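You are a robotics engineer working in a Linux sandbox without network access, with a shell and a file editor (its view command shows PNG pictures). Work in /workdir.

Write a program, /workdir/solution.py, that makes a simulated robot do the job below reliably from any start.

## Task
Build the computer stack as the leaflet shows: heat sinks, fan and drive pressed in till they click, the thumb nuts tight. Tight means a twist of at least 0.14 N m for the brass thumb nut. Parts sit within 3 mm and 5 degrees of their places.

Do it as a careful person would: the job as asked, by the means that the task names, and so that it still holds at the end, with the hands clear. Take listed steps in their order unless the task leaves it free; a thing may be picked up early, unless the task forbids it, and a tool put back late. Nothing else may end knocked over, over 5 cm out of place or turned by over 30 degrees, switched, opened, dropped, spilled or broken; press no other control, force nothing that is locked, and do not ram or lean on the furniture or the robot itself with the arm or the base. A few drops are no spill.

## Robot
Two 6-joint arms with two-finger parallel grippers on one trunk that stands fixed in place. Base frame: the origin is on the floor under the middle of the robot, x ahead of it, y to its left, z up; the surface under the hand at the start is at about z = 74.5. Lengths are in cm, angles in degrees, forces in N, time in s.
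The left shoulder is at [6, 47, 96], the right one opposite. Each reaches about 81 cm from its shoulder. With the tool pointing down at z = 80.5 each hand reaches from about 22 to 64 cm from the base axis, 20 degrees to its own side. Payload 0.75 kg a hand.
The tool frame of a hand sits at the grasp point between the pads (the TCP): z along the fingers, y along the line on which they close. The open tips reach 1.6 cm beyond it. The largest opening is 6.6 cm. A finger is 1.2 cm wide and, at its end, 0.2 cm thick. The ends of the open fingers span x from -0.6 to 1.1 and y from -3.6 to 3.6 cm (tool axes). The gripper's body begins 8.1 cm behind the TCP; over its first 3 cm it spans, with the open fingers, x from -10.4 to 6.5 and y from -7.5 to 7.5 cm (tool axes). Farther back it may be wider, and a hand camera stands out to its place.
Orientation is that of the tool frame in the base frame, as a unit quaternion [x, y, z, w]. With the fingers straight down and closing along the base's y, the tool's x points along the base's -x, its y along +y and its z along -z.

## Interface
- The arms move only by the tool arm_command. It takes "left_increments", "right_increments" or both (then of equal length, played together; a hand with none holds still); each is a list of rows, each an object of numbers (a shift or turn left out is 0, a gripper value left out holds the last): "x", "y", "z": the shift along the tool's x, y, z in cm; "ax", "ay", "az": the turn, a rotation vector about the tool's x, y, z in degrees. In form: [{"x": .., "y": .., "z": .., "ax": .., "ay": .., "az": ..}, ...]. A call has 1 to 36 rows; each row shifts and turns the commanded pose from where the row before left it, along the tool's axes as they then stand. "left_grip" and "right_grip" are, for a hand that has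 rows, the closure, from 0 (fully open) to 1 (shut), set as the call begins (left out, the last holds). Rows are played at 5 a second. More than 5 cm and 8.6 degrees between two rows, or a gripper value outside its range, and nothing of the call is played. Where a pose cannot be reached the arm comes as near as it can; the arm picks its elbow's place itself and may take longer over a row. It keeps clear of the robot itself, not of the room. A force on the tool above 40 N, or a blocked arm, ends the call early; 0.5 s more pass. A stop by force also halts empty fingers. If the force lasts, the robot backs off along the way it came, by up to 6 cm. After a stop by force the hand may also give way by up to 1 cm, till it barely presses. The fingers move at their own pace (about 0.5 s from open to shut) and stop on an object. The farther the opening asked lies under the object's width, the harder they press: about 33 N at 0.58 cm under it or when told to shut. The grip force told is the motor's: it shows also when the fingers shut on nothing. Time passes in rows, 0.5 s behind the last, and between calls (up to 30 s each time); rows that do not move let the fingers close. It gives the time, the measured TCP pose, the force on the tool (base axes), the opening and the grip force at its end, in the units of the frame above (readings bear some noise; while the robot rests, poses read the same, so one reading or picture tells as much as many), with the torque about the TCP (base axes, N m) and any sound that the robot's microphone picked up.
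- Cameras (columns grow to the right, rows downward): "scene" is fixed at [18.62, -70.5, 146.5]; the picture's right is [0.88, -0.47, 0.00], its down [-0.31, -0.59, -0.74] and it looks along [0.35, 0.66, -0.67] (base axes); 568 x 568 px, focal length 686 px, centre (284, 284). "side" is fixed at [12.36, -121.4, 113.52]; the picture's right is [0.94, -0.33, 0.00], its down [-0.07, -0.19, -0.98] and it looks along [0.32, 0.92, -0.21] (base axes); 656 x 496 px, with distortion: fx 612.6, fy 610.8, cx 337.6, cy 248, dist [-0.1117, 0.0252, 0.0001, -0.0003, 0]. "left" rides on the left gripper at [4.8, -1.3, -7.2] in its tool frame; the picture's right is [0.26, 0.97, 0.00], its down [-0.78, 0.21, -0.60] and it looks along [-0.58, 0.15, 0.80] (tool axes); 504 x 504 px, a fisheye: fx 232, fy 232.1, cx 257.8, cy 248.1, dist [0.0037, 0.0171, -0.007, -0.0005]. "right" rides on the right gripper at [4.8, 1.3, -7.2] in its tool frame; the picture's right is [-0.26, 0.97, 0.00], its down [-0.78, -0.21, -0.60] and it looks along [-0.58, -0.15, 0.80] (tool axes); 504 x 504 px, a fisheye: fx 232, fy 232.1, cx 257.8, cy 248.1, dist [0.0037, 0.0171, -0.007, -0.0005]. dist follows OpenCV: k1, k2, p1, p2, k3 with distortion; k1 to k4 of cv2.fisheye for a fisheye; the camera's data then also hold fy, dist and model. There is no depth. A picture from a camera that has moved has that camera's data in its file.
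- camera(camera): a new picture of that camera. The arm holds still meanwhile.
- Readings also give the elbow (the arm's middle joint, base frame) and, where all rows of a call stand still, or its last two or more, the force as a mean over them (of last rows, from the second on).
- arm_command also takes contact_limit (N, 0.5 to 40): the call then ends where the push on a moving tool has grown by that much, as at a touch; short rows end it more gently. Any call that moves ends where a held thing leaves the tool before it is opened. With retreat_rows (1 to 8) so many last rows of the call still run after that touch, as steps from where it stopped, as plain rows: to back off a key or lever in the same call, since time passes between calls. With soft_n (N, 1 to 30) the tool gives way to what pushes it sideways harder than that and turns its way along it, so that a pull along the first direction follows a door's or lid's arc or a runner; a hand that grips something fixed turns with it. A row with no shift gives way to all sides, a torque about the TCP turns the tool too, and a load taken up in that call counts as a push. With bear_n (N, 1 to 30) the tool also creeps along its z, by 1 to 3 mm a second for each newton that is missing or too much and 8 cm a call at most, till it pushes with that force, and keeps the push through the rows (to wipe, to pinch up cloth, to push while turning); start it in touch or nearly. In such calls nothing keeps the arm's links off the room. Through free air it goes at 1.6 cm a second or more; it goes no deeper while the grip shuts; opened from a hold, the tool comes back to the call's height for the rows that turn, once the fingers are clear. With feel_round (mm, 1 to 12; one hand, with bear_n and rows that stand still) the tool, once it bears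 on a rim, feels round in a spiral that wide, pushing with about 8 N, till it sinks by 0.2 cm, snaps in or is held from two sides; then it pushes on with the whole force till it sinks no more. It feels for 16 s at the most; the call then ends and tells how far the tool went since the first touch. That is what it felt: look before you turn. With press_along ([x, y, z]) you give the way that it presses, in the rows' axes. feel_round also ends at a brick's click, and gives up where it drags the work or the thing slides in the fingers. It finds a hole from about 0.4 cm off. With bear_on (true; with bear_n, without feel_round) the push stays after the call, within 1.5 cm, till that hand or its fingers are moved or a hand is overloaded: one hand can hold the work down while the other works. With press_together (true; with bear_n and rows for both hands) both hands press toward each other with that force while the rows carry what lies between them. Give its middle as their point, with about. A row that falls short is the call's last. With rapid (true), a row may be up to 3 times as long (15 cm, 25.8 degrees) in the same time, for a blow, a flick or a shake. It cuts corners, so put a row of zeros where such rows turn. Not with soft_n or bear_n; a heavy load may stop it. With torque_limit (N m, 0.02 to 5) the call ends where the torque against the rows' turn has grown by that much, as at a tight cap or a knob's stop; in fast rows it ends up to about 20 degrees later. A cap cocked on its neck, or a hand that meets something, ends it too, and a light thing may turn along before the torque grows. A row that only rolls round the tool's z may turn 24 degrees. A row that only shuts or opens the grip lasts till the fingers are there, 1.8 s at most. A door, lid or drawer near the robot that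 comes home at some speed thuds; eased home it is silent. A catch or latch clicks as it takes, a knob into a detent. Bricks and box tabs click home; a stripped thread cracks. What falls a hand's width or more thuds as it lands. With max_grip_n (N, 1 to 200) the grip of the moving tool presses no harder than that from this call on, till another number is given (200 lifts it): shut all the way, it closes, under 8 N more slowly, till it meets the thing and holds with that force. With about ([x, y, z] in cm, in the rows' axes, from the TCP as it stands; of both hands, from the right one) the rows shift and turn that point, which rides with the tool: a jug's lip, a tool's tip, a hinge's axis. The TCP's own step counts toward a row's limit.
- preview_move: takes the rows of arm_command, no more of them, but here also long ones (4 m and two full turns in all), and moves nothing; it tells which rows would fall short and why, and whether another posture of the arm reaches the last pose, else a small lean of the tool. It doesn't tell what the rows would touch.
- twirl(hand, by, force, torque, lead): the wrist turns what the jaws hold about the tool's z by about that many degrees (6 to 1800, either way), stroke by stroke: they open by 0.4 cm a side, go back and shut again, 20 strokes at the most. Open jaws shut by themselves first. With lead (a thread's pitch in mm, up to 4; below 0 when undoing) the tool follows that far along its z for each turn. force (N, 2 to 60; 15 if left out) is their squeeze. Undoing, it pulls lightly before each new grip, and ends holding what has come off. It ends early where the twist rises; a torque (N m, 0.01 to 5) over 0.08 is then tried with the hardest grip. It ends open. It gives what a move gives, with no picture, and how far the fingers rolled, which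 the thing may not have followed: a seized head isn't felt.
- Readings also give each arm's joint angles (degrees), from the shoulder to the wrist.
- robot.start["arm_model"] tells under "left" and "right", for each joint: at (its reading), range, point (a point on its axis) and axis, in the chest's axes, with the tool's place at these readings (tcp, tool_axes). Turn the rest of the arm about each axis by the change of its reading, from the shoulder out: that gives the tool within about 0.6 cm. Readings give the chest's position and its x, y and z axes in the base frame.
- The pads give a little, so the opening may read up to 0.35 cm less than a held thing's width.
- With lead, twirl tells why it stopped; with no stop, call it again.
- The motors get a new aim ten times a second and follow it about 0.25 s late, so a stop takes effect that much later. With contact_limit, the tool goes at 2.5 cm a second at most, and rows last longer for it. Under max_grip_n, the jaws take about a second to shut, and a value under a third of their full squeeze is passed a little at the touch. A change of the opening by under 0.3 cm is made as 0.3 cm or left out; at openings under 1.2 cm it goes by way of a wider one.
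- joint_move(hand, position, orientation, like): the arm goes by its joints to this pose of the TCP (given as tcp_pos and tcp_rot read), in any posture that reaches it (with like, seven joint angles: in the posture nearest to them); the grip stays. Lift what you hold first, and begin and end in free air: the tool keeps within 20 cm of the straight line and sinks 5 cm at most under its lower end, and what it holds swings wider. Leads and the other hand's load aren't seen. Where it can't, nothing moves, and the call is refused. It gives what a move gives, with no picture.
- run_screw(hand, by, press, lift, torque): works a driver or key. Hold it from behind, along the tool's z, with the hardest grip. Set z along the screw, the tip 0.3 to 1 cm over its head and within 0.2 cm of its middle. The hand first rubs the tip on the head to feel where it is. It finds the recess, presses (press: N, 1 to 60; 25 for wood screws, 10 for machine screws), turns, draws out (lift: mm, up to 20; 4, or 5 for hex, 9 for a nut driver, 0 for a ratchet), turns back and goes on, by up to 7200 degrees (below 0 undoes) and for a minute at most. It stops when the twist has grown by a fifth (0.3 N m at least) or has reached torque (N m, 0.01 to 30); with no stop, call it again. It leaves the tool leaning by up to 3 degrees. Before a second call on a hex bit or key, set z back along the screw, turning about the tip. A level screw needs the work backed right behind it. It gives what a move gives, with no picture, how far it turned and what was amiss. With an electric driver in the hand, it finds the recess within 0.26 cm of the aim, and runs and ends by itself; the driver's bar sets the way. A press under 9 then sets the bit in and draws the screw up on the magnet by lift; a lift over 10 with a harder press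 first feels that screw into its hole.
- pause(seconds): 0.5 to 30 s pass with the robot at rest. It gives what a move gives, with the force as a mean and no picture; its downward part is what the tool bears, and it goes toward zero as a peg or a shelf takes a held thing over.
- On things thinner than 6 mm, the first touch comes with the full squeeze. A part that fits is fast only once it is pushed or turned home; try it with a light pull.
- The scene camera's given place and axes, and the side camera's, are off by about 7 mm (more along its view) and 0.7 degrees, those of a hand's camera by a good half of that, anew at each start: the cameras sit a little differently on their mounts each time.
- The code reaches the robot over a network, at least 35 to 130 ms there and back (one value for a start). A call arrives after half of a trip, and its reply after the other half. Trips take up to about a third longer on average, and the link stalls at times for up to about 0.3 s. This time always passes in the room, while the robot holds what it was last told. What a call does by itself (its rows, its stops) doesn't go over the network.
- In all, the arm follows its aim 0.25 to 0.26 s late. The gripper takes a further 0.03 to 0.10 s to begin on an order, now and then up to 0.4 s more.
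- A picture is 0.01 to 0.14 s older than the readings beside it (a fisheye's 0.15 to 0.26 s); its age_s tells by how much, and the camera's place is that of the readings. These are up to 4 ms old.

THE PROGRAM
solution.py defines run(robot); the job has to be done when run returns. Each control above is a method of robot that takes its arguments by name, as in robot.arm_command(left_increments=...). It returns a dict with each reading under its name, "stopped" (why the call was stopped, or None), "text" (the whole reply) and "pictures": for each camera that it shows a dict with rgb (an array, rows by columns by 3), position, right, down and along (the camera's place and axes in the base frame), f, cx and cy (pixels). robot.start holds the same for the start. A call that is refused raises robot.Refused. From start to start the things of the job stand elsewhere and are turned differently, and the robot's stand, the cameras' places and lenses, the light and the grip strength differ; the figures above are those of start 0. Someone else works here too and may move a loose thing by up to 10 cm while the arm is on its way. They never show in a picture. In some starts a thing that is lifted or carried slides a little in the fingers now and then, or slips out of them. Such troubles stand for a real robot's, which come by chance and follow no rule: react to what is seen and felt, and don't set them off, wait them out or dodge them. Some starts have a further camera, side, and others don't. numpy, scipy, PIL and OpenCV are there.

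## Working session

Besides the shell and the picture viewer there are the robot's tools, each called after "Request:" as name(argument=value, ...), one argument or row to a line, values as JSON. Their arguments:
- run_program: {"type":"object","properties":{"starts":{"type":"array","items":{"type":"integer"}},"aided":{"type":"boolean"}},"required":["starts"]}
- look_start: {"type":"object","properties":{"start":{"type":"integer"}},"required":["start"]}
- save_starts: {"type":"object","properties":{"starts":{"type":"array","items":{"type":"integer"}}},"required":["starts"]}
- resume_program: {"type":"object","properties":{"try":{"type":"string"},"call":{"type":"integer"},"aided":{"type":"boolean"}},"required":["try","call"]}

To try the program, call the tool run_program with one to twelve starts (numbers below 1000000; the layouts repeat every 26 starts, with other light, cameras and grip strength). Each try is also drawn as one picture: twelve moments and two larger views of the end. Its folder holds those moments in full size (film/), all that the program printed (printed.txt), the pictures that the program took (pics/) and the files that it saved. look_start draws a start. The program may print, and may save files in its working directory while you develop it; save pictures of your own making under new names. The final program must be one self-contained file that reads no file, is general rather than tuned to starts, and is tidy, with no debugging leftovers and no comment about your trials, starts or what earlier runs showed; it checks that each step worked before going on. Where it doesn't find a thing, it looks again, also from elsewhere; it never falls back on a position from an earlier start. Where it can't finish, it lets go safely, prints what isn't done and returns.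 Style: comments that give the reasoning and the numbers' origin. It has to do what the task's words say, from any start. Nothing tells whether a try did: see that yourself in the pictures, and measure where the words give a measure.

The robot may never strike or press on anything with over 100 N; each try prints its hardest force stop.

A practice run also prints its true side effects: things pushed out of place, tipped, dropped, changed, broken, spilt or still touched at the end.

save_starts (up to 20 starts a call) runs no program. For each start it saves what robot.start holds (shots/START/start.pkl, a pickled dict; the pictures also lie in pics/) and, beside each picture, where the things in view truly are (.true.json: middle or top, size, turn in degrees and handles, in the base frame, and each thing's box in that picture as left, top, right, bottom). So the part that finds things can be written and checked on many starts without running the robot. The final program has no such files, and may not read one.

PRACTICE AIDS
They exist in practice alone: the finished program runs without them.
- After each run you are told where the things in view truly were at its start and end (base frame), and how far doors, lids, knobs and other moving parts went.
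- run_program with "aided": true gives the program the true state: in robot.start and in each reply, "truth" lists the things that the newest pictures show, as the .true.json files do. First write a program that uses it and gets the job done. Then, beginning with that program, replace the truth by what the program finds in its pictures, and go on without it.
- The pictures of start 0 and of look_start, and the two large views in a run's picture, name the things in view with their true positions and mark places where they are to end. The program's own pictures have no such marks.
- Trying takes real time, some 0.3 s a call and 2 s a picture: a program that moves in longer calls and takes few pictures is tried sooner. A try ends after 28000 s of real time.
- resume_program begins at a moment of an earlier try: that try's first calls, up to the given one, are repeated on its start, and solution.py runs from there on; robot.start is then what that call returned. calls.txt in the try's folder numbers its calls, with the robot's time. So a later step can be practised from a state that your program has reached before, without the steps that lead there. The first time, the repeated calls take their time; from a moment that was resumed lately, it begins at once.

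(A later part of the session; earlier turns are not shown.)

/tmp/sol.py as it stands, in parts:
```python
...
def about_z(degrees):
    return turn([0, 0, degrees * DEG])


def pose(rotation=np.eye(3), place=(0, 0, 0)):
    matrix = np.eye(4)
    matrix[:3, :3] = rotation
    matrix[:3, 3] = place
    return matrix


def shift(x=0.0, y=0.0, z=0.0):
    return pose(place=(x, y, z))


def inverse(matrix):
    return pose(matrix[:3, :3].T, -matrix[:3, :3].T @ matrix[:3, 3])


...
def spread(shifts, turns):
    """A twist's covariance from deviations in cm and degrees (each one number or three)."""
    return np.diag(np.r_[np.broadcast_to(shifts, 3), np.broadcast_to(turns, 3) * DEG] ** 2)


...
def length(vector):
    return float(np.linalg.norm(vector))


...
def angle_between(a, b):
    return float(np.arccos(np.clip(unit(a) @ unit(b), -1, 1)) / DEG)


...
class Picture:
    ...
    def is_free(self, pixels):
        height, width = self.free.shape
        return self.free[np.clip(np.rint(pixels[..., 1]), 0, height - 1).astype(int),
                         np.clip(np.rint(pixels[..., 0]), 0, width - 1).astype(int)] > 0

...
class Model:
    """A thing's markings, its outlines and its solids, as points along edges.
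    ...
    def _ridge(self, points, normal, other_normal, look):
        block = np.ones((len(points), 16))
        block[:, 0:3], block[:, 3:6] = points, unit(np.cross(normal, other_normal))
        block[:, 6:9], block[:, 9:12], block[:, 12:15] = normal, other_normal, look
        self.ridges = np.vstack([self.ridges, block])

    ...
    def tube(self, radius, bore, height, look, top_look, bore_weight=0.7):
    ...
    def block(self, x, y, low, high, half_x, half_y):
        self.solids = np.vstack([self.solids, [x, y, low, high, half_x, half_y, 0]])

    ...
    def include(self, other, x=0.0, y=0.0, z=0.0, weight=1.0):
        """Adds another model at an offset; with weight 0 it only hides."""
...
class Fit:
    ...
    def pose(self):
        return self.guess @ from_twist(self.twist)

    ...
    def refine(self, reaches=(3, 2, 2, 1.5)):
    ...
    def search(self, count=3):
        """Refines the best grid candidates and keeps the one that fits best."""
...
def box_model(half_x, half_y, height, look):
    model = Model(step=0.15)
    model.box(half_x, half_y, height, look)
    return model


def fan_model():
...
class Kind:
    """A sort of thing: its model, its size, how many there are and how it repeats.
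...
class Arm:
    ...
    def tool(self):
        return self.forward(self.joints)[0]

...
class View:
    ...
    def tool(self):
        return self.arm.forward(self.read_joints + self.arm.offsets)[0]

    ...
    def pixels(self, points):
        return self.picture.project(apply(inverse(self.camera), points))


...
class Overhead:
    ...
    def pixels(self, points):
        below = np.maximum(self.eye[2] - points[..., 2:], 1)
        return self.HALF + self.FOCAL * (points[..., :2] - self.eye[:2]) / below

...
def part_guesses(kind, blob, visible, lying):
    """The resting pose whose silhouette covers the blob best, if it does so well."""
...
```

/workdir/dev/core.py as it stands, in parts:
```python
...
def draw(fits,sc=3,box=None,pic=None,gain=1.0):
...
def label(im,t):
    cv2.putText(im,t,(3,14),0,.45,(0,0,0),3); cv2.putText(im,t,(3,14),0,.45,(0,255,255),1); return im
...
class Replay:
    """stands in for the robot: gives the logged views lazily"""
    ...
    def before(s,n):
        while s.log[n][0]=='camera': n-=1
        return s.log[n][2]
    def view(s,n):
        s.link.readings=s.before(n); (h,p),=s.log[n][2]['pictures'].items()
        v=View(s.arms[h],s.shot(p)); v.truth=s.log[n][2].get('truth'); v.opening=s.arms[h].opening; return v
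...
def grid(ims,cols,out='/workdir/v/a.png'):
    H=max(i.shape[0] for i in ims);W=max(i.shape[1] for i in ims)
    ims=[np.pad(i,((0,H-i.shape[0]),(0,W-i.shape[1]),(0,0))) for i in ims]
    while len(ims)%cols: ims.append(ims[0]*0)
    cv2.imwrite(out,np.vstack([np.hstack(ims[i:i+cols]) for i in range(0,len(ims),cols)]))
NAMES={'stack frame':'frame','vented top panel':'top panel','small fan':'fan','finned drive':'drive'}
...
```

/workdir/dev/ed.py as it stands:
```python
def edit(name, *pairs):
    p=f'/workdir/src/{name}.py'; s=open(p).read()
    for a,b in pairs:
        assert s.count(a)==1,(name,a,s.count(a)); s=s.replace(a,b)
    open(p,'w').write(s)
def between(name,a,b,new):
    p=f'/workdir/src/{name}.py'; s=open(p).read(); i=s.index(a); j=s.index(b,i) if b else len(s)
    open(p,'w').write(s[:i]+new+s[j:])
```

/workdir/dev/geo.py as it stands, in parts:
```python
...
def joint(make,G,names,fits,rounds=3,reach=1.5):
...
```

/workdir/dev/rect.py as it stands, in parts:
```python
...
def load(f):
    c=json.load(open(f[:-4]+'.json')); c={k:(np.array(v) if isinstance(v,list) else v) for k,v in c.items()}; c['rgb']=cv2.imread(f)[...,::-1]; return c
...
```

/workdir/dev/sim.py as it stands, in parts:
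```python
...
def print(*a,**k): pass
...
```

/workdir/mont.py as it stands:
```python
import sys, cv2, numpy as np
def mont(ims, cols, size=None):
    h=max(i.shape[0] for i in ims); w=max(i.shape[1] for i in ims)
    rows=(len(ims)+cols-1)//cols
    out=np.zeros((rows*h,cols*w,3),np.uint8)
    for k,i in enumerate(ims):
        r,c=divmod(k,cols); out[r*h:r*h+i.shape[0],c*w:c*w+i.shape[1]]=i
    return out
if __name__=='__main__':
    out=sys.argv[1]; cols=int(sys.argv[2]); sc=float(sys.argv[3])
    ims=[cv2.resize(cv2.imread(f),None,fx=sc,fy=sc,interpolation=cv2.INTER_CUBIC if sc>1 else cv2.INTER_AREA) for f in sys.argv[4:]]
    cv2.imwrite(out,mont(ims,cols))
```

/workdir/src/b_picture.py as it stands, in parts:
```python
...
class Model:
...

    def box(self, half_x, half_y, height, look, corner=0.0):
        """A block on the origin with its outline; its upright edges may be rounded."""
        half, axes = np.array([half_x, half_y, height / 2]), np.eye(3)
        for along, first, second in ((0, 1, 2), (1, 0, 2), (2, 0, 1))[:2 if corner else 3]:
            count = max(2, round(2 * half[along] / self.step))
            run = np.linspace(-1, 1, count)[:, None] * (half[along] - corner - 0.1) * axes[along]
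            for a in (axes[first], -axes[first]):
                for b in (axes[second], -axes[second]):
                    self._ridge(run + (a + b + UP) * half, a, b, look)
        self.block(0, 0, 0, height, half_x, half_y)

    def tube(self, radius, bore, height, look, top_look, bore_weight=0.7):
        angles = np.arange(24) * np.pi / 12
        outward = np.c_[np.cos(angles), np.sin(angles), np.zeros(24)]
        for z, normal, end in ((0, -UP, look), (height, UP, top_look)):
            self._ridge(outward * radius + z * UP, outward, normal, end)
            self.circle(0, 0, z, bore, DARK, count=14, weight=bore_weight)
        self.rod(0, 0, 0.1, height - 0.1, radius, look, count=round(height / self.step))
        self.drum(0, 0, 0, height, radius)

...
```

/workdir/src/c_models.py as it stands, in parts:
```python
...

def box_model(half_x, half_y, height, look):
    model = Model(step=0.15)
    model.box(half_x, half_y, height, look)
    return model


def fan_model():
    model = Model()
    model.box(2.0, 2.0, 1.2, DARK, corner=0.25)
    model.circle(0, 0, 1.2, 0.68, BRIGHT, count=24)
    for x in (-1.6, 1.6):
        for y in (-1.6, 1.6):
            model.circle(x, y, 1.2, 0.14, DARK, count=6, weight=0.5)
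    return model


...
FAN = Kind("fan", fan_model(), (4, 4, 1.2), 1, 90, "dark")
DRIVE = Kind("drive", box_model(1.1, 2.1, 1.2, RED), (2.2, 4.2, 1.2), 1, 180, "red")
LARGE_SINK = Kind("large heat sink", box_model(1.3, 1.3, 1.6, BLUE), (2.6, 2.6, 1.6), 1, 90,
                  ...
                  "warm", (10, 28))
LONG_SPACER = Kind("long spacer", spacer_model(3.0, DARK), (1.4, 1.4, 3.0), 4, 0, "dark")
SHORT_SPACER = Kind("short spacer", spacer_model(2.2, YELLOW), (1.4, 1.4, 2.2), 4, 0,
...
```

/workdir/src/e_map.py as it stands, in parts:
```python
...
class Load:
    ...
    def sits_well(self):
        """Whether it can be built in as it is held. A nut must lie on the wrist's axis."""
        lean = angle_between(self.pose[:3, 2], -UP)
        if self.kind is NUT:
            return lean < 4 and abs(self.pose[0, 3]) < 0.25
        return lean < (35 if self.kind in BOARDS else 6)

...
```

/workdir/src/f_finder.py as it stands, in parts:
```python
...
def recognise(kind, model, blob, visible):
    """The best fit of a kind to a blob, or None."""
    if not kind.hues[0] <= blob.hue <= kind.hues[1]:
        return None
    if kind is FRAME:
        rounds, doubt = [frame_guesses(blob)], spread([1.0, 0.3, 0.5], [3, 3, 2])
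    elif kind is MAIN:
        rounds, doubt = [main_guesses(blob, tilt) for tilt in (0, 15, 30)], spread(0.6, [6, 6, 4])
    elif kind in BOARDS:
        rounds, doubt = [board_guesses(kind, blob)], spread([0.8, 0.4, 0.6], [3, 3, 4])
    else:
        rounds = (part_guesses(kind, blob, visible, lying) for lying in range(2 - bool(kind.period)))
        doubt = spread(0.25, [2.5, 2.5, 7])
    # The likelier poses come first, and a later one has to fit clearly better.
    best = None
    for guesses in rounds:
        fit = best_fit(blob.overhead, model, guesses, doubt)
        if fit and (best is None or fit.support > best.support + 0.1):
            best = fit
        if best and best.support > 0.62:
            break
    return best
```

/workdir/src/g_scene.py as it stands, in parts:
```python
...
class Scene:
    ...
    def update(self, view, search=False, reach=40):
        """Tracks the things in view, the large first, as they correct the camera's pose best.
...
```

View /workdir/v/a.png

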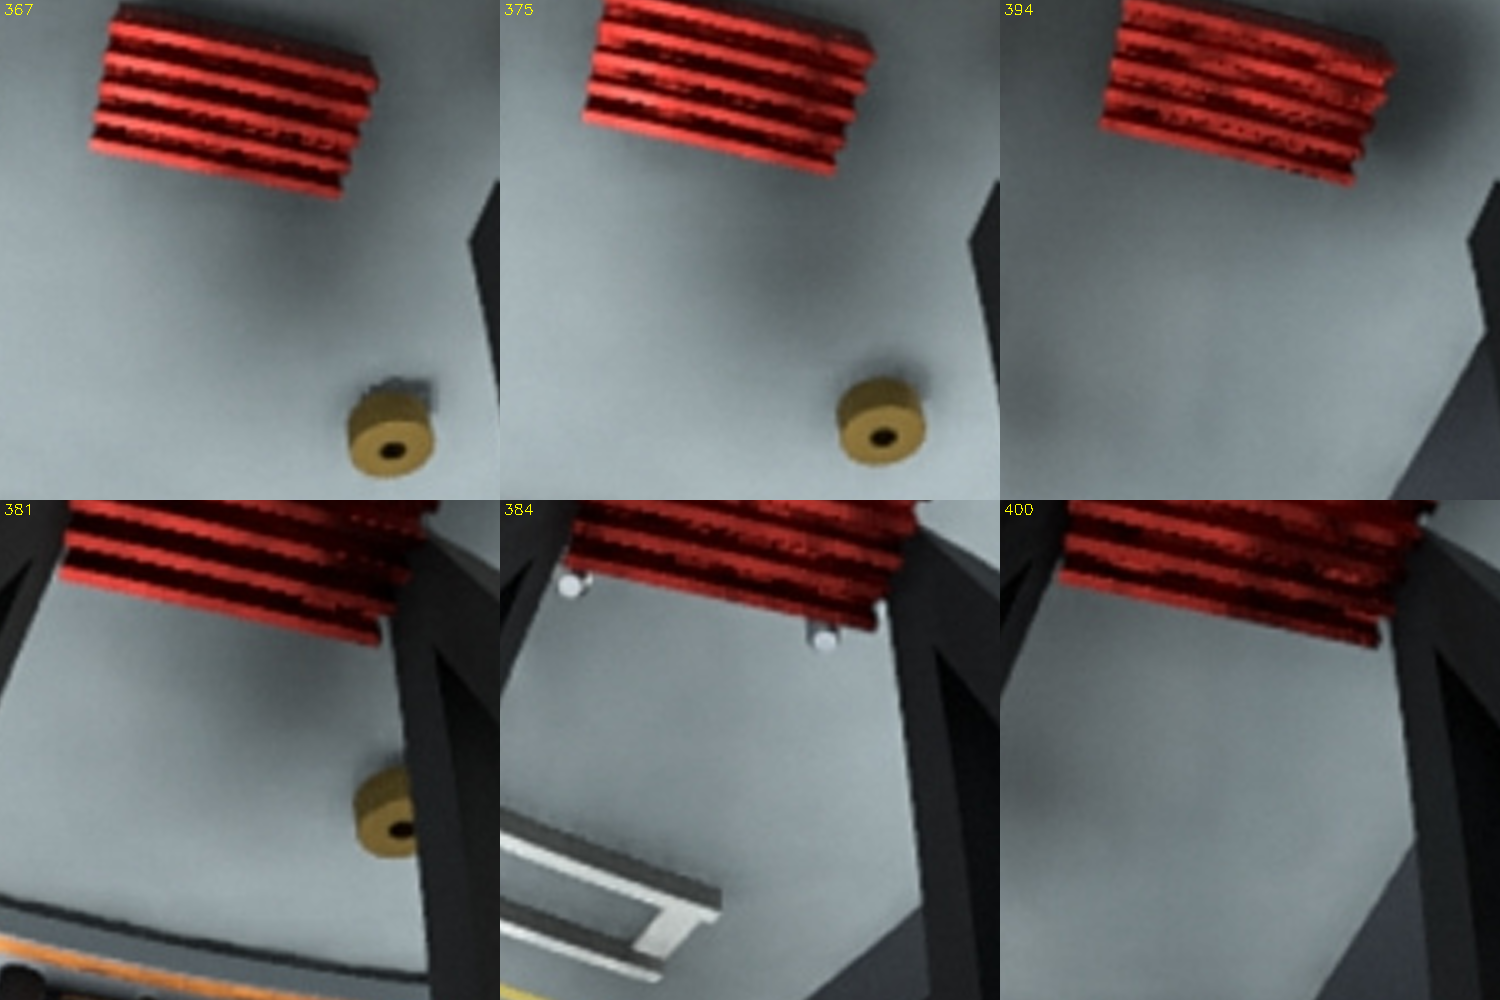

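View /workdir/v/b.png

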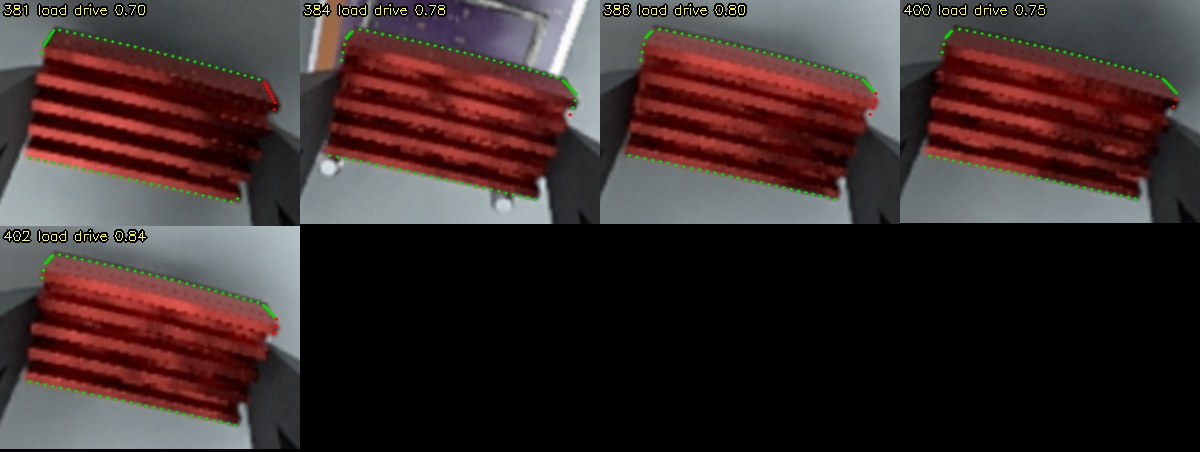

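```bash
cd /workdir; cat dev/geo.py; grep -h "track drive" runs/020_start4[38]/notes.txt runs/020_start38/notes.txt | awk '$8>95' | head -40 | cut -c1-60 | paste - - - 
```

```text
# offline: joint fit of model dimensions over many views
from core import *
def joint(make,G,names,fits,rounds=3,reach=1.5):
    for it in range(rounds):
        m=make(G); data=[]
        for f in fits:
            f.model=m; f.refine((2,1.5)); s,J=f.sighting(); o,st=s.match(reach); eye=inverse(f.pose)[:3,3]
            cols=[]
            for n in names:
                g=dict(G); g[n]+=1e-4; e=make(g).all_edges(eye)[s.shown]
                cols.append(((f.picture.project(apply(f.pose,e[:,:3]))-s.pixels)*s.normals).sum(1)/1e-4)
            data.append((np.einsum('nk,nkj->nj',s.normals,J),np.array(cols).T,o,s.weights*st**2/(st**2+60),f))
        d=np.zeros(len(names)); ch=[np.zeros(6)]*len(fits)
        for wd in(1.5,1,.6,.6):
            H=np.eye(len(names))/.3**2; b=np.zeros(len(names)); keep=[]
            for (A,B,o,tr,f),c in zip(data,ch):
                w=tr/(1+((o-A@c-B@d)/wd)**2)**2/.5
                Ai=np.linalg.inv((A.T*w)@A+np.diag(f.sigma**-2)); AB=(A.T*w)@B; a=(A.T*w)@o-f.twist/f.sigma**2
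                H+=(B.T*w)@B-AB.T@Ai@AB; b+=(B.T*w)@o-AB.T@Ai@a; keep.append((Ai,AB,a))
            d=np.linalg.solve(H,b); ch=[Ai@(a-AB@d) for Ai,AB,a in keep]
        for n,x in zip(names,d): G[n]+=x
        for f,c in zip(fits,ch): f.twist=f.twist+c
    m=make(G)
    for f in fits: f.model=m; f.refine((1.5,))
    print(' '.join(f'{n}={G[n]:.3f}({s:.3f})' for n,s in zip(names,np.sqrt(np.diag(np.linalg.inv(H))))))
    print('support',np.array([f.support for f in fits]))
def darkmask(p):
    d=(cv2.GaussianBlur(p.rgb.max(2),(0,0),1.5)<55).astype(np.uint8); d=cv2.morphologyEx(d,cv2.MORPH_OPEN,np.ones((7,7)))
    n,l=cv2.connectedComponents(d); m=(l==l[495,252])|(l==l[2,2]); p.free[cv2.dilate(m.astype(np.uint8),np.ones((7,7)))>0]=0; return p
32 t51 track drive sup 0.48 exp 102 sur 3 True	32 t51 track drive sup 0.64 exp 102 sur 9 True	32 t51 track drive sup 0.54 exp 102 sur 1 True
32 t51 track drive sup 0.47 exp 102 sur 1 True	112 t212 track drive sup 0.50 exp 102 sur 3 True	120 t222 track drive sup 0.46 exp 102 sur 7 True
128 t236 track drive sup 0.50 exp 102 sur 1 True	139 t249 track drive sup 0.50 exp 102 sur 1 True	148 t266 track drive sup 0.67 exp 102 sur 2 True
169 t304 track drive sup 0.74 exp 102 sur 6 True	186 t336 track drive sup 0.56 exp 102 sur 2 True	230 t409 track drive sup 0.72 exp 102 sur 8 True
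239 t431 track drive sup 0.52 exp 102 sur 1 True	279 t509 track drive sup 0.51 exp 102 sur 2 True	298 t538 track drive sup 0.67 exp 96 sur 4 True
371 t658 track drive sup 0.77 exp 102 sur 1 True	388 t689 track drive sup 0.53 exp 102 sur 6 True	404 t710 track drive sup 0.66 exp 102 sur 3 True
420 t730 track drive sup 0.65 exp 102 sur 1 True	436 t751 track drive sup 0.64 exp 102 sur 1 True	452 t771 track drive sup 0.68 exp 102 sur 2 True
468 t791 track drive sup 0.65 exp 102 sur 1 True	484 t812 track drive sup 0.68 exp 102 sur 1 True	500 t832 track drive sup 0.70 exp 102 sur 1 True
516 t853 track drive sup 0.67 exp 102 sur 2 True	32 t50 track drive sup 0.43 exp 102 sur 3 True	32 t50 track drive sup 0.72 exp 102 sur 6 True
32 t50 track drive sup 0.46 exp 102 sur 6 True	384 t634 track drive sup 0.65 exp 102 sur 7 True	476 t771 track drive sup 0.54 exp 102 sur 7 True
484 t781 track drive sup 0.57 exp 102 sur 2 True	501 t815 track drive sup 0.50 exp 102 sur 2 True	517 t836 track drive sup 0.51 exp 102 sur 1 True
533 t857 track drive sup 0.52 exp 102 sur 1 True	549 t879 track drive sup 0.52 exp 102 sur 1 True	32 t50 track drive sup 0.54 exp 102 sur 5 True
32 t50 track drive sup 0.67 exp 102 sur 6 True	32 t50 track drive sup 0.65 exp 102 sur 2 True	32 t50 track drive sup 0.43 exp 97 sur 2 True
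35 t89 track drive sup 0.44 exp 102 sur 0 True		
```

```bash
cd /workdir; cat > dev/crops.py <<'E'
# crops.py name maxdist runs...: close crops of a kind (by truth) from logged pictures
exec(open('/workdir/dev/core.py').read())
def crops(name,maxd,runs,per=4):
    out=[]
    for run in runs:
        r=Replay(run); S=pickle.load(open(f'/workdir/runs/{run}/states.pkl','rb')); last=None; got=[]
        for n,h in r.cams:
            t=[t for t in r.log[n][2].get('truth',[]) if t['name']==name]
            if not t or not [k for k in S if k<n]: continue
            st=pickle.loads(S[max(k for k in S if k<n)])
            for a,d in zip(r.arms.values(),st['arms']): a.__dict__.update(d)
            r.link.readings=r.before(n); cam=r.arms[h].tool@r.arms[h].mount; t=t[0]
            w=pose(about_z(t['yaw']),t['centre']); e=(inverse(w)@cam)[:3,3]
            if length(e)<maxd and t['tilt']<3 and all(angle_between(e,x)>12 for x in got) and len(got)<per:
                v=r.view(n); px=v.pixels(np.array([t['centre']]))[0]
                if v.picture.is_free(px): got.append(e); out.append((run,n,v.picture,inverse(cam)@w,px,e))
    return out
if len(sys.argv)>1 and sys.argv[0].endswith('crops.py'):
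    ims=[]
    for run,n,p,w,px,e in crops(sys.argv[1],float(sys.argv[2]),sys.argv[3:]):
        half=232*HALF/length(e) if 'HALF' in globals() else 232*float(os.environ.get('R',3))/length(e); s=190/half
        ims.append(label(cv2.warpAffine(np.ascontiguousarray(p.rgb[...,::-1]).astype(np.uint8),np.array([[s,0,-(px[0]-half)*s],[0,s,-(px[1]-half)*s]]),(380,380),flags=cv2.INTER_CUBIC),f'{run[-2:]} {n} {e.round()}'))
    grid(ims[:16],4)
E
python dev/crops.py 'finned drive' 19 020_start40 020_start43 020_start48 020_start38
```

```text
(no output)
```

View /workdir/v/a.png

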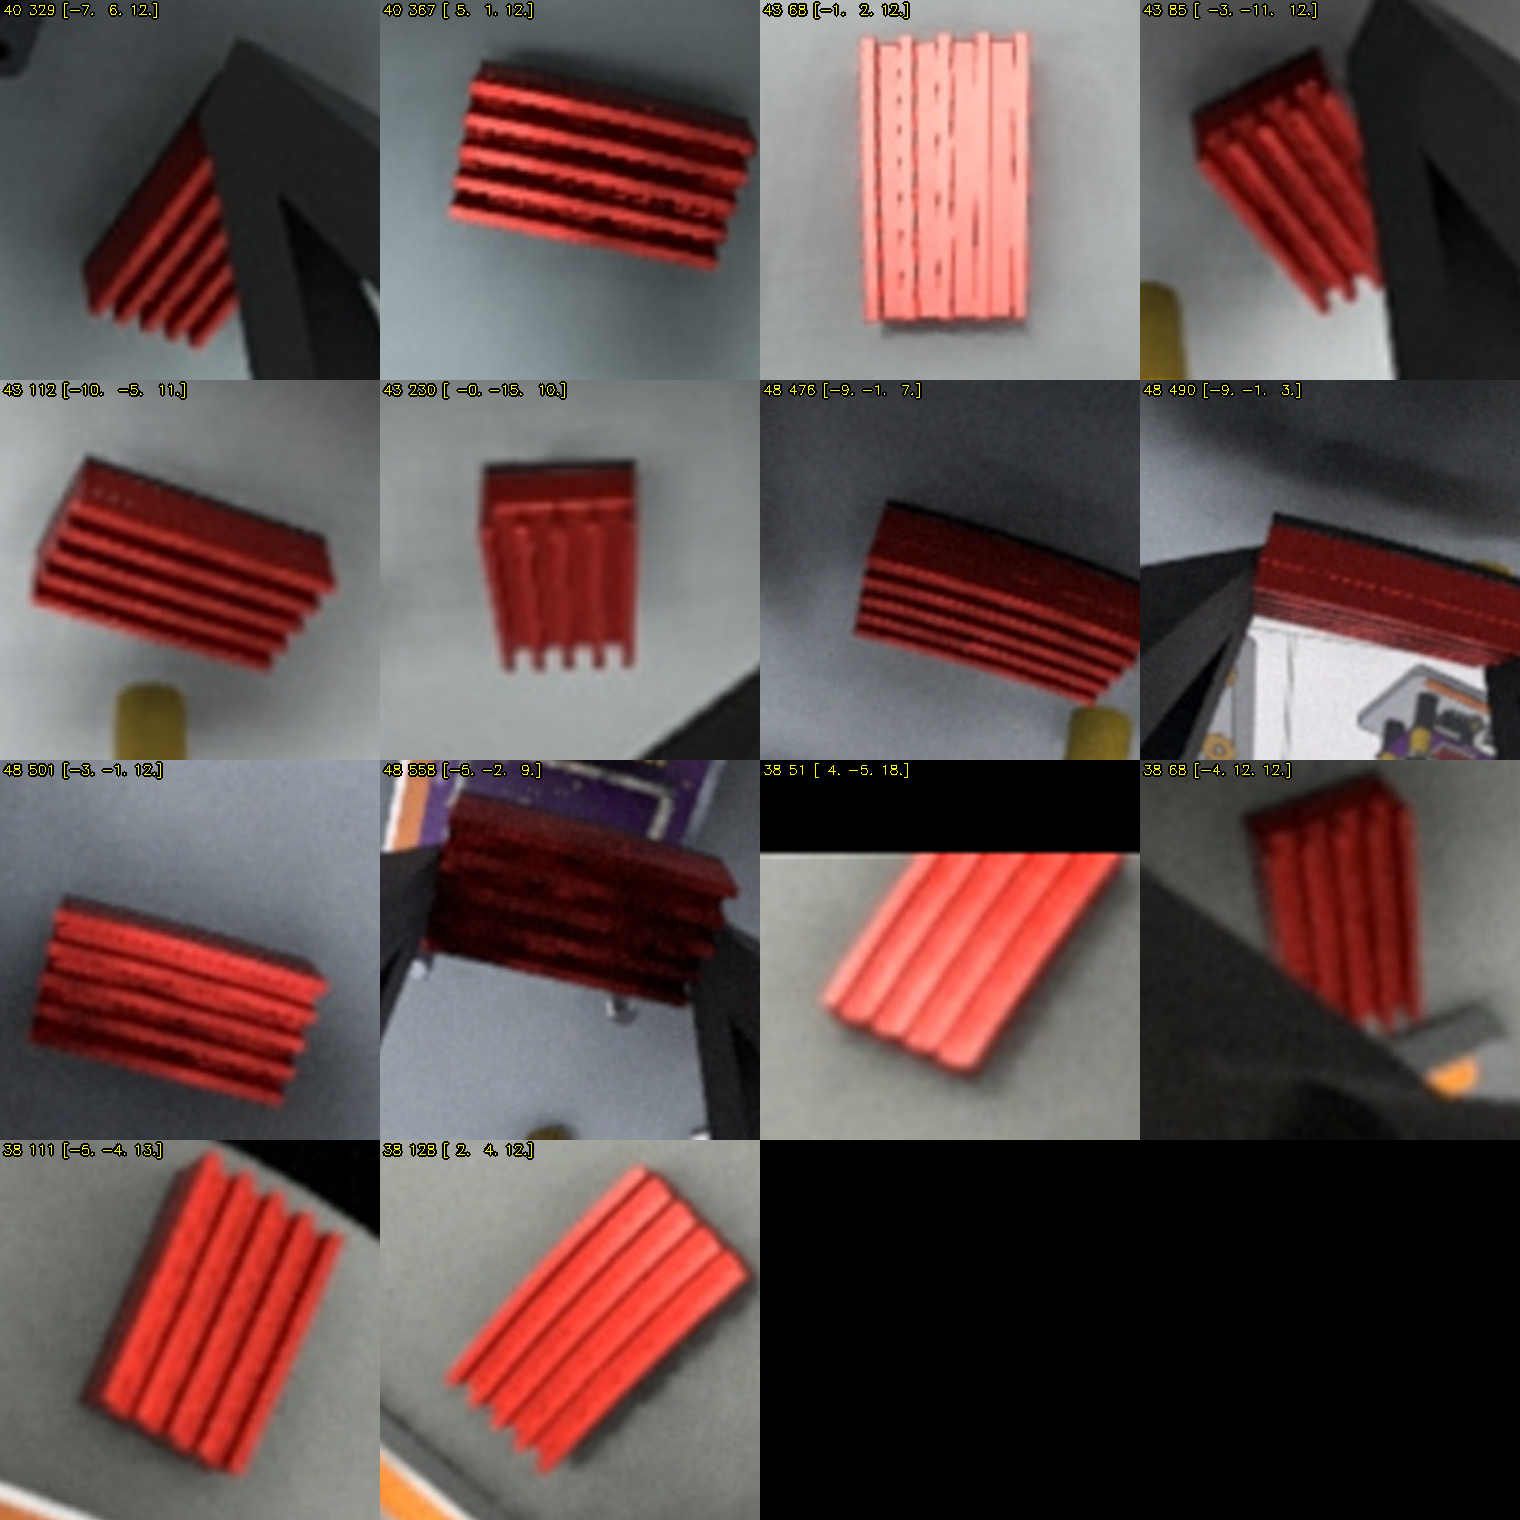

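```bash
cd /workdir; R=1.7 python dev/crops.py 'small heat sink' 17 020_start40 020_start43 020_start48 020_start38; cp v/a.png /tmp/s1.png;  R=2.6 python dev/crops.py 'large heat sink' 17 020_start40 020_start43 020_start48 020_start38; python - <<'E'
import cv2,numpy as np
a,b=cv2.imread('/tmp/s1.png'),cv2.imread('/workdir/v/a.png'); h=min(a.shape[0],b.shape[0])
cv2.imwrite('/workdir/v/a.png',cv2.resize(np.hstack([a[:h],b[:h]]),None,fx=.6,fy=.6,interpolation=cv2.INTER_AREA))
E
```

```text
(no output)
```

View /workdir/v/a.png

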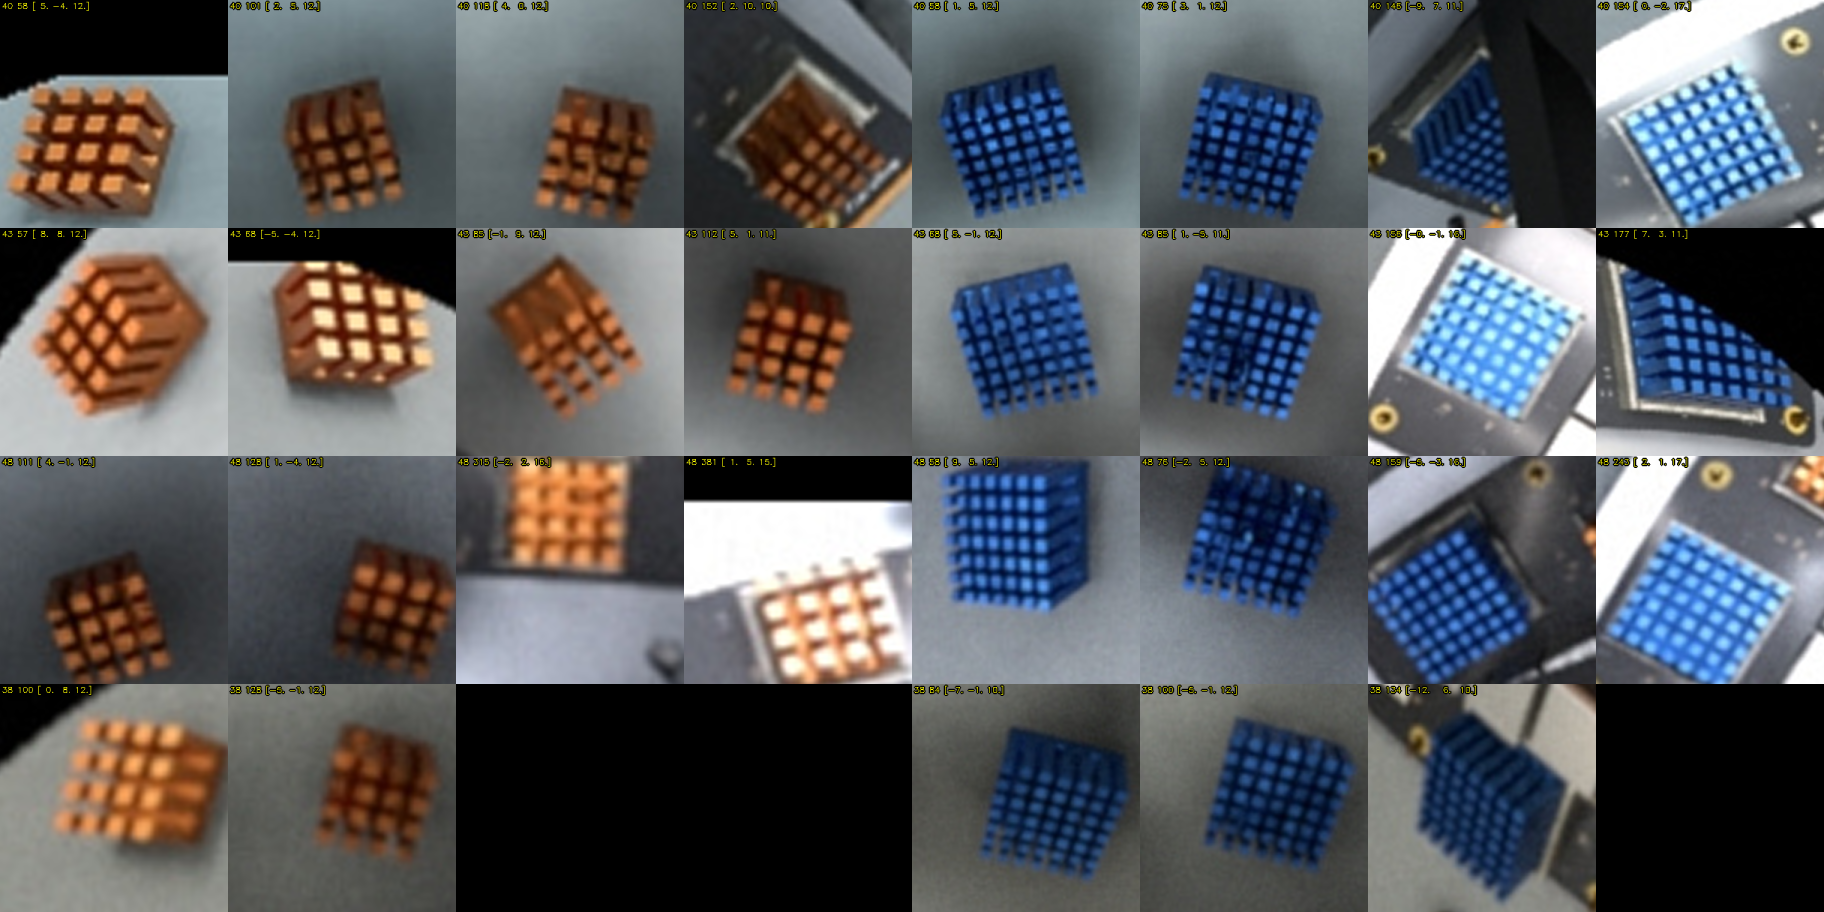

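```bash
cd /workdir; cat > /tmp/e.py <<'E'
exec(open('/workdir/dev/ed.py').read())
between('b_picture','    def box(self,','    def tube(','''    def box(self, half_x, half_y, height, look, corner=0.0, teeth=(0, 0)):
        """A block on the origin with its outline.

        Its upright edges may be rounded, and the edges of its top along x and y may
        be the tips of so many pins or fins, each 0.2 cm wide.
        """
        half, axes = np.array([half_x, half_y, height / 2]), np.eye(3)
        for along, first, second in ((0, 1, 2), (1, 0, 2), (2, 0, 1))[:2 if corner else 3]:
            for a, b in product((axes[first], -axes[first]), (axes[second], -axes[second])):
                count = max(2, round(2 * half[along] / self.step))
                run = np.linspace(-1, 1, count) * (half[along] - corner - 0.1)
                if b[2] > 0 and teeth[along]:
                    run = np.linspace(run[0], run[-1], teeth[along]).repeat(2)
                self._ridge(run[:, None] * axes[along] + (a + b + UP) * half, a, b, look)
        self.block(0, 0, 0, height, half_x, half_y)

''')
E
python /tmp/e.py; sed -i 's/np.diag(f.sigma\*\*-2)/f.prior/; s/f.twist\/f.sigma\*\*2/f.prior@f.twist/; s/^from core import \*//' dev/geo.py; cat > /tmp/g.py <<'E'
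import sys; sys.argv=['x']
exec(open('/workdir/dev/crops.py').read()); exec(open('/workdir/dev/geo.py').read())
runs=['020_start40','020_start43','020_start48','020_start38','020_start45','020_start30']
ims=[]
for name,G,look,teeth in (('finned drive',dict(x=1.1,y=2.1,z0=.17,h=1.2),RED,(5,0)),('small heat sink',dict(x=.7,y=.7,z0=0.,h=1.4),WARM,(4,4)),('large heat sink',dict(x=1.3,y=1.3,z0=0.,h=1.6),BLUE,(7,7))):
    H=G['h']
    def make(G):
        b=Model(step=.15); b.box(G['x'],G['y'],G['h']-G['z0'],look,teeth=teeth); m=Model(); m.include(b,z=G['z0']); return m
    C=[c for c in crops(name,17,runs,5) if (np.array([0,0,1])@c[3][:3,:3].T is not None)]
    fits=[Fit(p,make(G),w@shift(z=-H/2),spread([.5,.5,.1],[.5,.5,2])).search() for run,n,p,w,px,e in C]
    old=[Fit(f.picture,{k.name:k for k in KINDS}[NAMES.get(name,name)].model,f.pose,f.doubt).refine().support for f in fits]
    print(name,np.array(old),'\n',np.array([f.support for f in fits]))
    fits=[f for f in fits if f.support>.55]
    joint(make,G,['x','z0'] if name[0]=='f' else ['x','y','z0'],fits)
    ims+=[draw([f],250) for f in fits[:6]]
grid(ims,6)
E
python /tmp/g.py
```

```text
finned drive [0.57 0.71 0.65 0.69 0.76 0.74 0.64 0.56 0.42 0.53 0.51 0.48 0.4  0.81 0.09 0.5  0.75] 
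 [0.75 0.68 0.7  0.71 0.85 0.82 0.77 0.77 0.79 0.56 0.63 0.54 0.41 0.91 0.09 0.52 0.75]
x=1.104(0.004) z0=0.181(0.016)
support [0.75 0.68 0.72 0.7  0.84 0.82 0.76 0.77 0.8  0.55 0.63 0.9  0.75]
small heat sink [0.82 0.69 0.81 0.49 0.44 0.84 0.86 0.84 0.69 0.42 0.71 0.56 0.92 0.44 0.16 0.75 0.68 0.59 0.59 0.86 0.58 0.5 ] 
 [0.82 0.68 0.82 0.48 0.48 0.85 0.86 0.83 0.69 0.44 0.71 0.58 0.92 0.41 0.15 0.74 0.68 0.62 0.58 0.87 0.58 0.51]
x=0.693(0.004) y=0.691(0.004) z0=0.041(0.022)
support [0.8  0.72 0.83 0.9  0.82 0.85 0.72 0.71 0.59 0.93 0.79 0.7  0.62 0.62 0.87 0.6 ]
large heat sink [0.75 0.74 0.63 0.7  0.76 0.8  0.77 0.56 0.63 0.64 0.72 0.7  0.71 0.79 0.81 0.72 0.73 0.47 0.67 0.7  0.68 0.58 0.63 0.65] 
 [0.77 0.76 0.62 0.76 0.71 0.83 0.77 0.68 0.62 0.65 0.7  0.72 0.67 0.87 0.78 0.74 0.75 0.46 0.67 0.73 0.66 0.62 0.61 0.63]
x=1.303(0.004) y=1.301(0.003) z0=0.110(0.016)
support [0.78 0.76 0.75 0.76 0.81 0.86 0.77 0.7  0.64 0.78 0.67 0.73 0.67 0.87 0.78 0.75 0.74 0.69 0.73 0.64 0.63 0.68 0.64]
```

View /workdir/v/a.png

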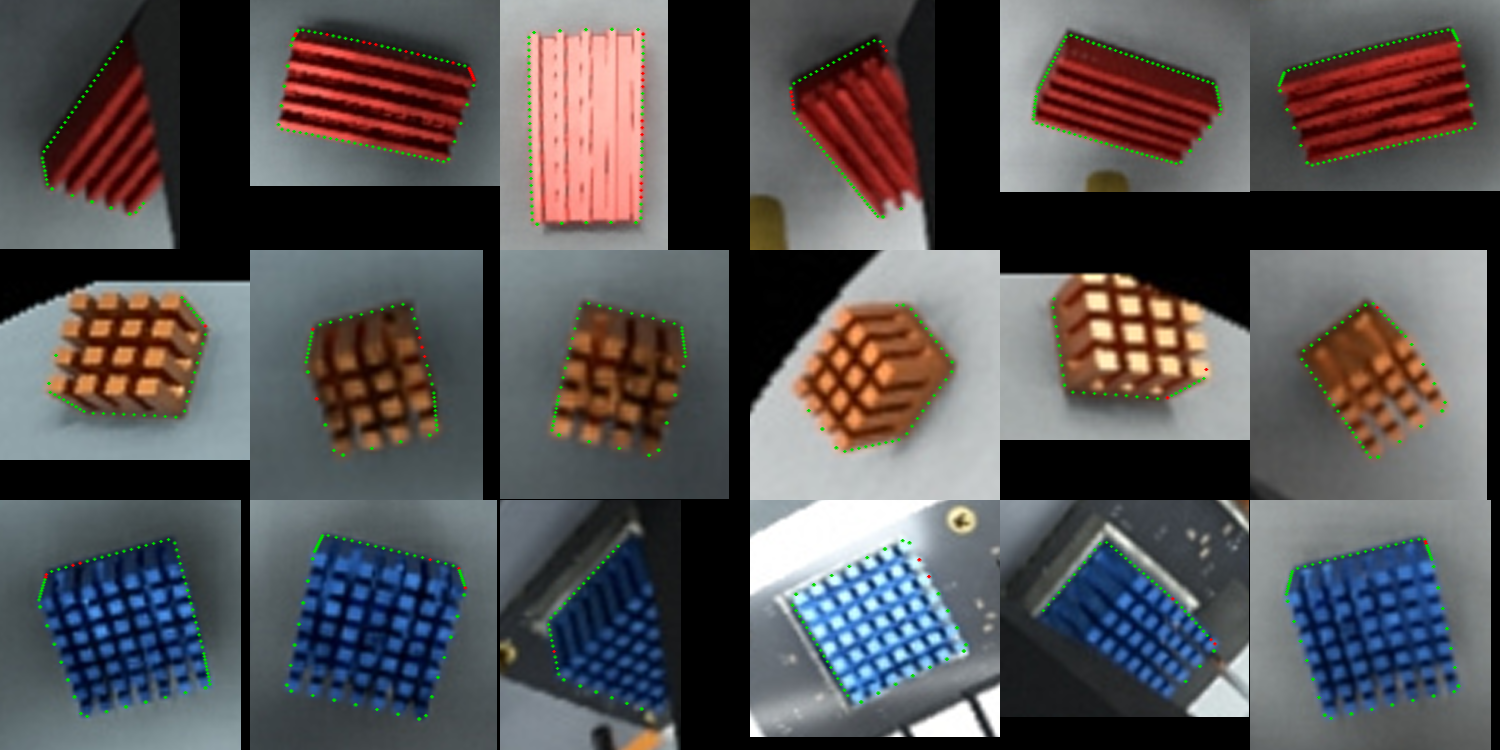

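```bash
cd /workdir; cat > /tmp/e.py <<'E'
exec(open('/workdir/dev/ed.py').read())
between('c_models','def box_model(','def fan_model(','''def finned_model(half_x, half_y, height, look, teeth, foot=0.0):
    """A block with pins or fins. The drive's stands on a black board, its foot."""
    body, model = Model(step=0.15), Model()
    body.box(half_x, half_y, height - foot, look, teeth=teeth)
    model.include(body, z=foot)
    model.solids[:, 2] = 0
    return model


''')
between('c_models','DRIVE = Kind(','LONG_SPACER = Kind(','''DRIVE = Kind("drive", finned_model(1.1, 2.1, 1.2, RED, (5, 0), 0.18), (2.2, 4.2, 1.2), 1, 180,
             "red")
LARGE_SINK = Kind("large heat sink", finned_model(1.3, 1.3, 1.6, BLUE, (7, 7)), (2.6, 2.6, 1.6), 1,
                  90, "blue")
SMALL_SINK = Kind("small heat sink", finned_model(0.7, 0.7, 1.4, WARM, (4, 4)), (1.4, 1.4, 1.4), 1,
                  90, "warm", (10, 28))
''')
edit('e_map',("return lean < (35 if self.kind in BOARDS else 6)","return lean < (35 if self.kind in BOARDS else 9)"))
edit('f_finder',("        rounds = (part_guesses(kind, blob, visible, lying) for lying in range(2 - bool(kind.period)))","        rounds = (part_guesses(kind, blob, visible, lying) for lying in range(1 + (not kind.period)))".replace("rounds = (part_guesses(kind, blob, visible, lying) for","rounds = (part_guesses(kind, blob, visible, lying)\n                  for")))
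E
python /tmp/e.py; for s in 40 43 48 45; do grep -B9 -E "trouble the (fingers missed|small heat sink isn)" runs/020_start$s/notes.txt | grep -v -E "track (long|short|thumb|top|frame|add|fan|large).*True" | cut -c1-150; echo; done
```

```text
367 t614 nudged drive sup 0.74 exp 102 sur 3 [-0.62  0.06 -0.07][0.  0.  1.3]
367 t614 track drive sup 0.74 exp 102 sur 3 True
367 t614 grasp left drive [53.07 16.83 75.04] 0.08 0.12
368 t616 move left [ 0.02 -0.04 -0.37] 0.00 [15.7, -11.1, -3.3] 5.41
369 t617 move left [-0.08  0.01  0.06] 0.00 [-3.8, 1.2, 2.8] 5.41
370 t618 move left [ 0.18 -0.13  0.43] 0.00 [-7.2, 4.9, 3.6] 5.41
370 t618 closed 5.41 4.20 [0. 0. 0.][0. 0. 0.] False
372 t622 move left [-0.18  0.04  0.09] 0.00 [2.0, -2.5, -5.5] 5.41
373 t622 trouble the fingers missed the drive

112 t212 track small heat sink sup 0.68 exp 54 sur 0 True
112 t212 grasp left small heat sink [40.58  0.49 75.22] 0.48 0.08
113 t214 move left [0.1  0.04 0.05] 0.00 [-7.2, 10.2, 0.6] 2.60
114 t215 move left [-0.06  0.12 -0.29] 0.00 [-8.6, 12.9, 1.2] 2.60
115 t216 move left [ 0.27 -0.3   0.35] 0.00 [3.8, -5.1, 1.8] 2.60
115 t216 closed 2.60 1.40 [0. 0. 0.][0. 0. 0.] False
117 t219 move left [ 0.03 -0.06 -0.02] 0.00 [0.2, -0.1, -5.8] 2.60
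118 t220 trouble the fingers missed the small heat sink

475 t771 move left [ 0.22 -0.01  0.65] 0.00 [-8.3, 10.1, 4.3] 6.60
476 t771 track drive sup 0.54 exp 102 sur 7 True
476 t771 grasp left drive [60.47  1.   75.11] 13.80 49.98
477 t772 move left [-0.13  0.03 -0.21] 0.00 [3.6, -3.1, -4.9] 5.40
478 t774 move left [ 0.14 -0.11  0.54] 0.00 [-8.0, 8.6, 5.0] 5.40
479 t775 move left [ 0.15 -0.08  0.33] 0.00 [-8.4, 9.5, 5.3] 5.40
479 t775 closed 5.40 4.20 [0. 0. 0.][0. 0. 0.] False
481 t778 move left [-0.03  0.18 -0.36] 0.00 [3.1, -2.4, -5.3] 5.40
482 t779 trouble the fingers missed the drive
--
705 t1154 move right [-0.03  0.02  0.07] 0.00 [6.1, 3.2, 1.3] 6.56
706 t1160 move left [ 0.2  -0.18  0.57] 0.00 [-7.1, 6.4, 3.8] 6.60
707 t1160 grasp left short spacer [64.73  2.99 75.59] 14.47 50.03
708 t1162 move left [-0.06  0.16 -0.65] 0.00 [13.6, -12.5, -7.2] 2.58
709 t1163 move left [ 0.12 -0.15  0.64] 0.00 [-11.0, 9.7, 5.4] 2.58
710 t1165 move left [ 0.11 -0.1   0.3 ] 0.00 [-5.9, 5.3, 4.6] 2.58
710 t1165 closed 2.58 1.40 [0. 0. 0.][0. 0. 0.] False
712 t1168 move left [ 0.    0.07 -0.55] 0.00 [2.5, -2.3, -5.7] 2.58
713 t1169 trouble the fingers missed the short spacer

86 t164 step 2
87 t168 move left [-0.08 -0.19  0.27] 0.00 [5.9, -1.1, 1.2] 0.00
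88 t172 move right [ 0.09  0.11 -0.13] 0.00 [-4.5, -7.4, 2.1] 6.60
89 t172 track small heat sink sup 0.00 exp 54 sur 0 False
89 t172 trouble the small heat sink isn't where it was
```

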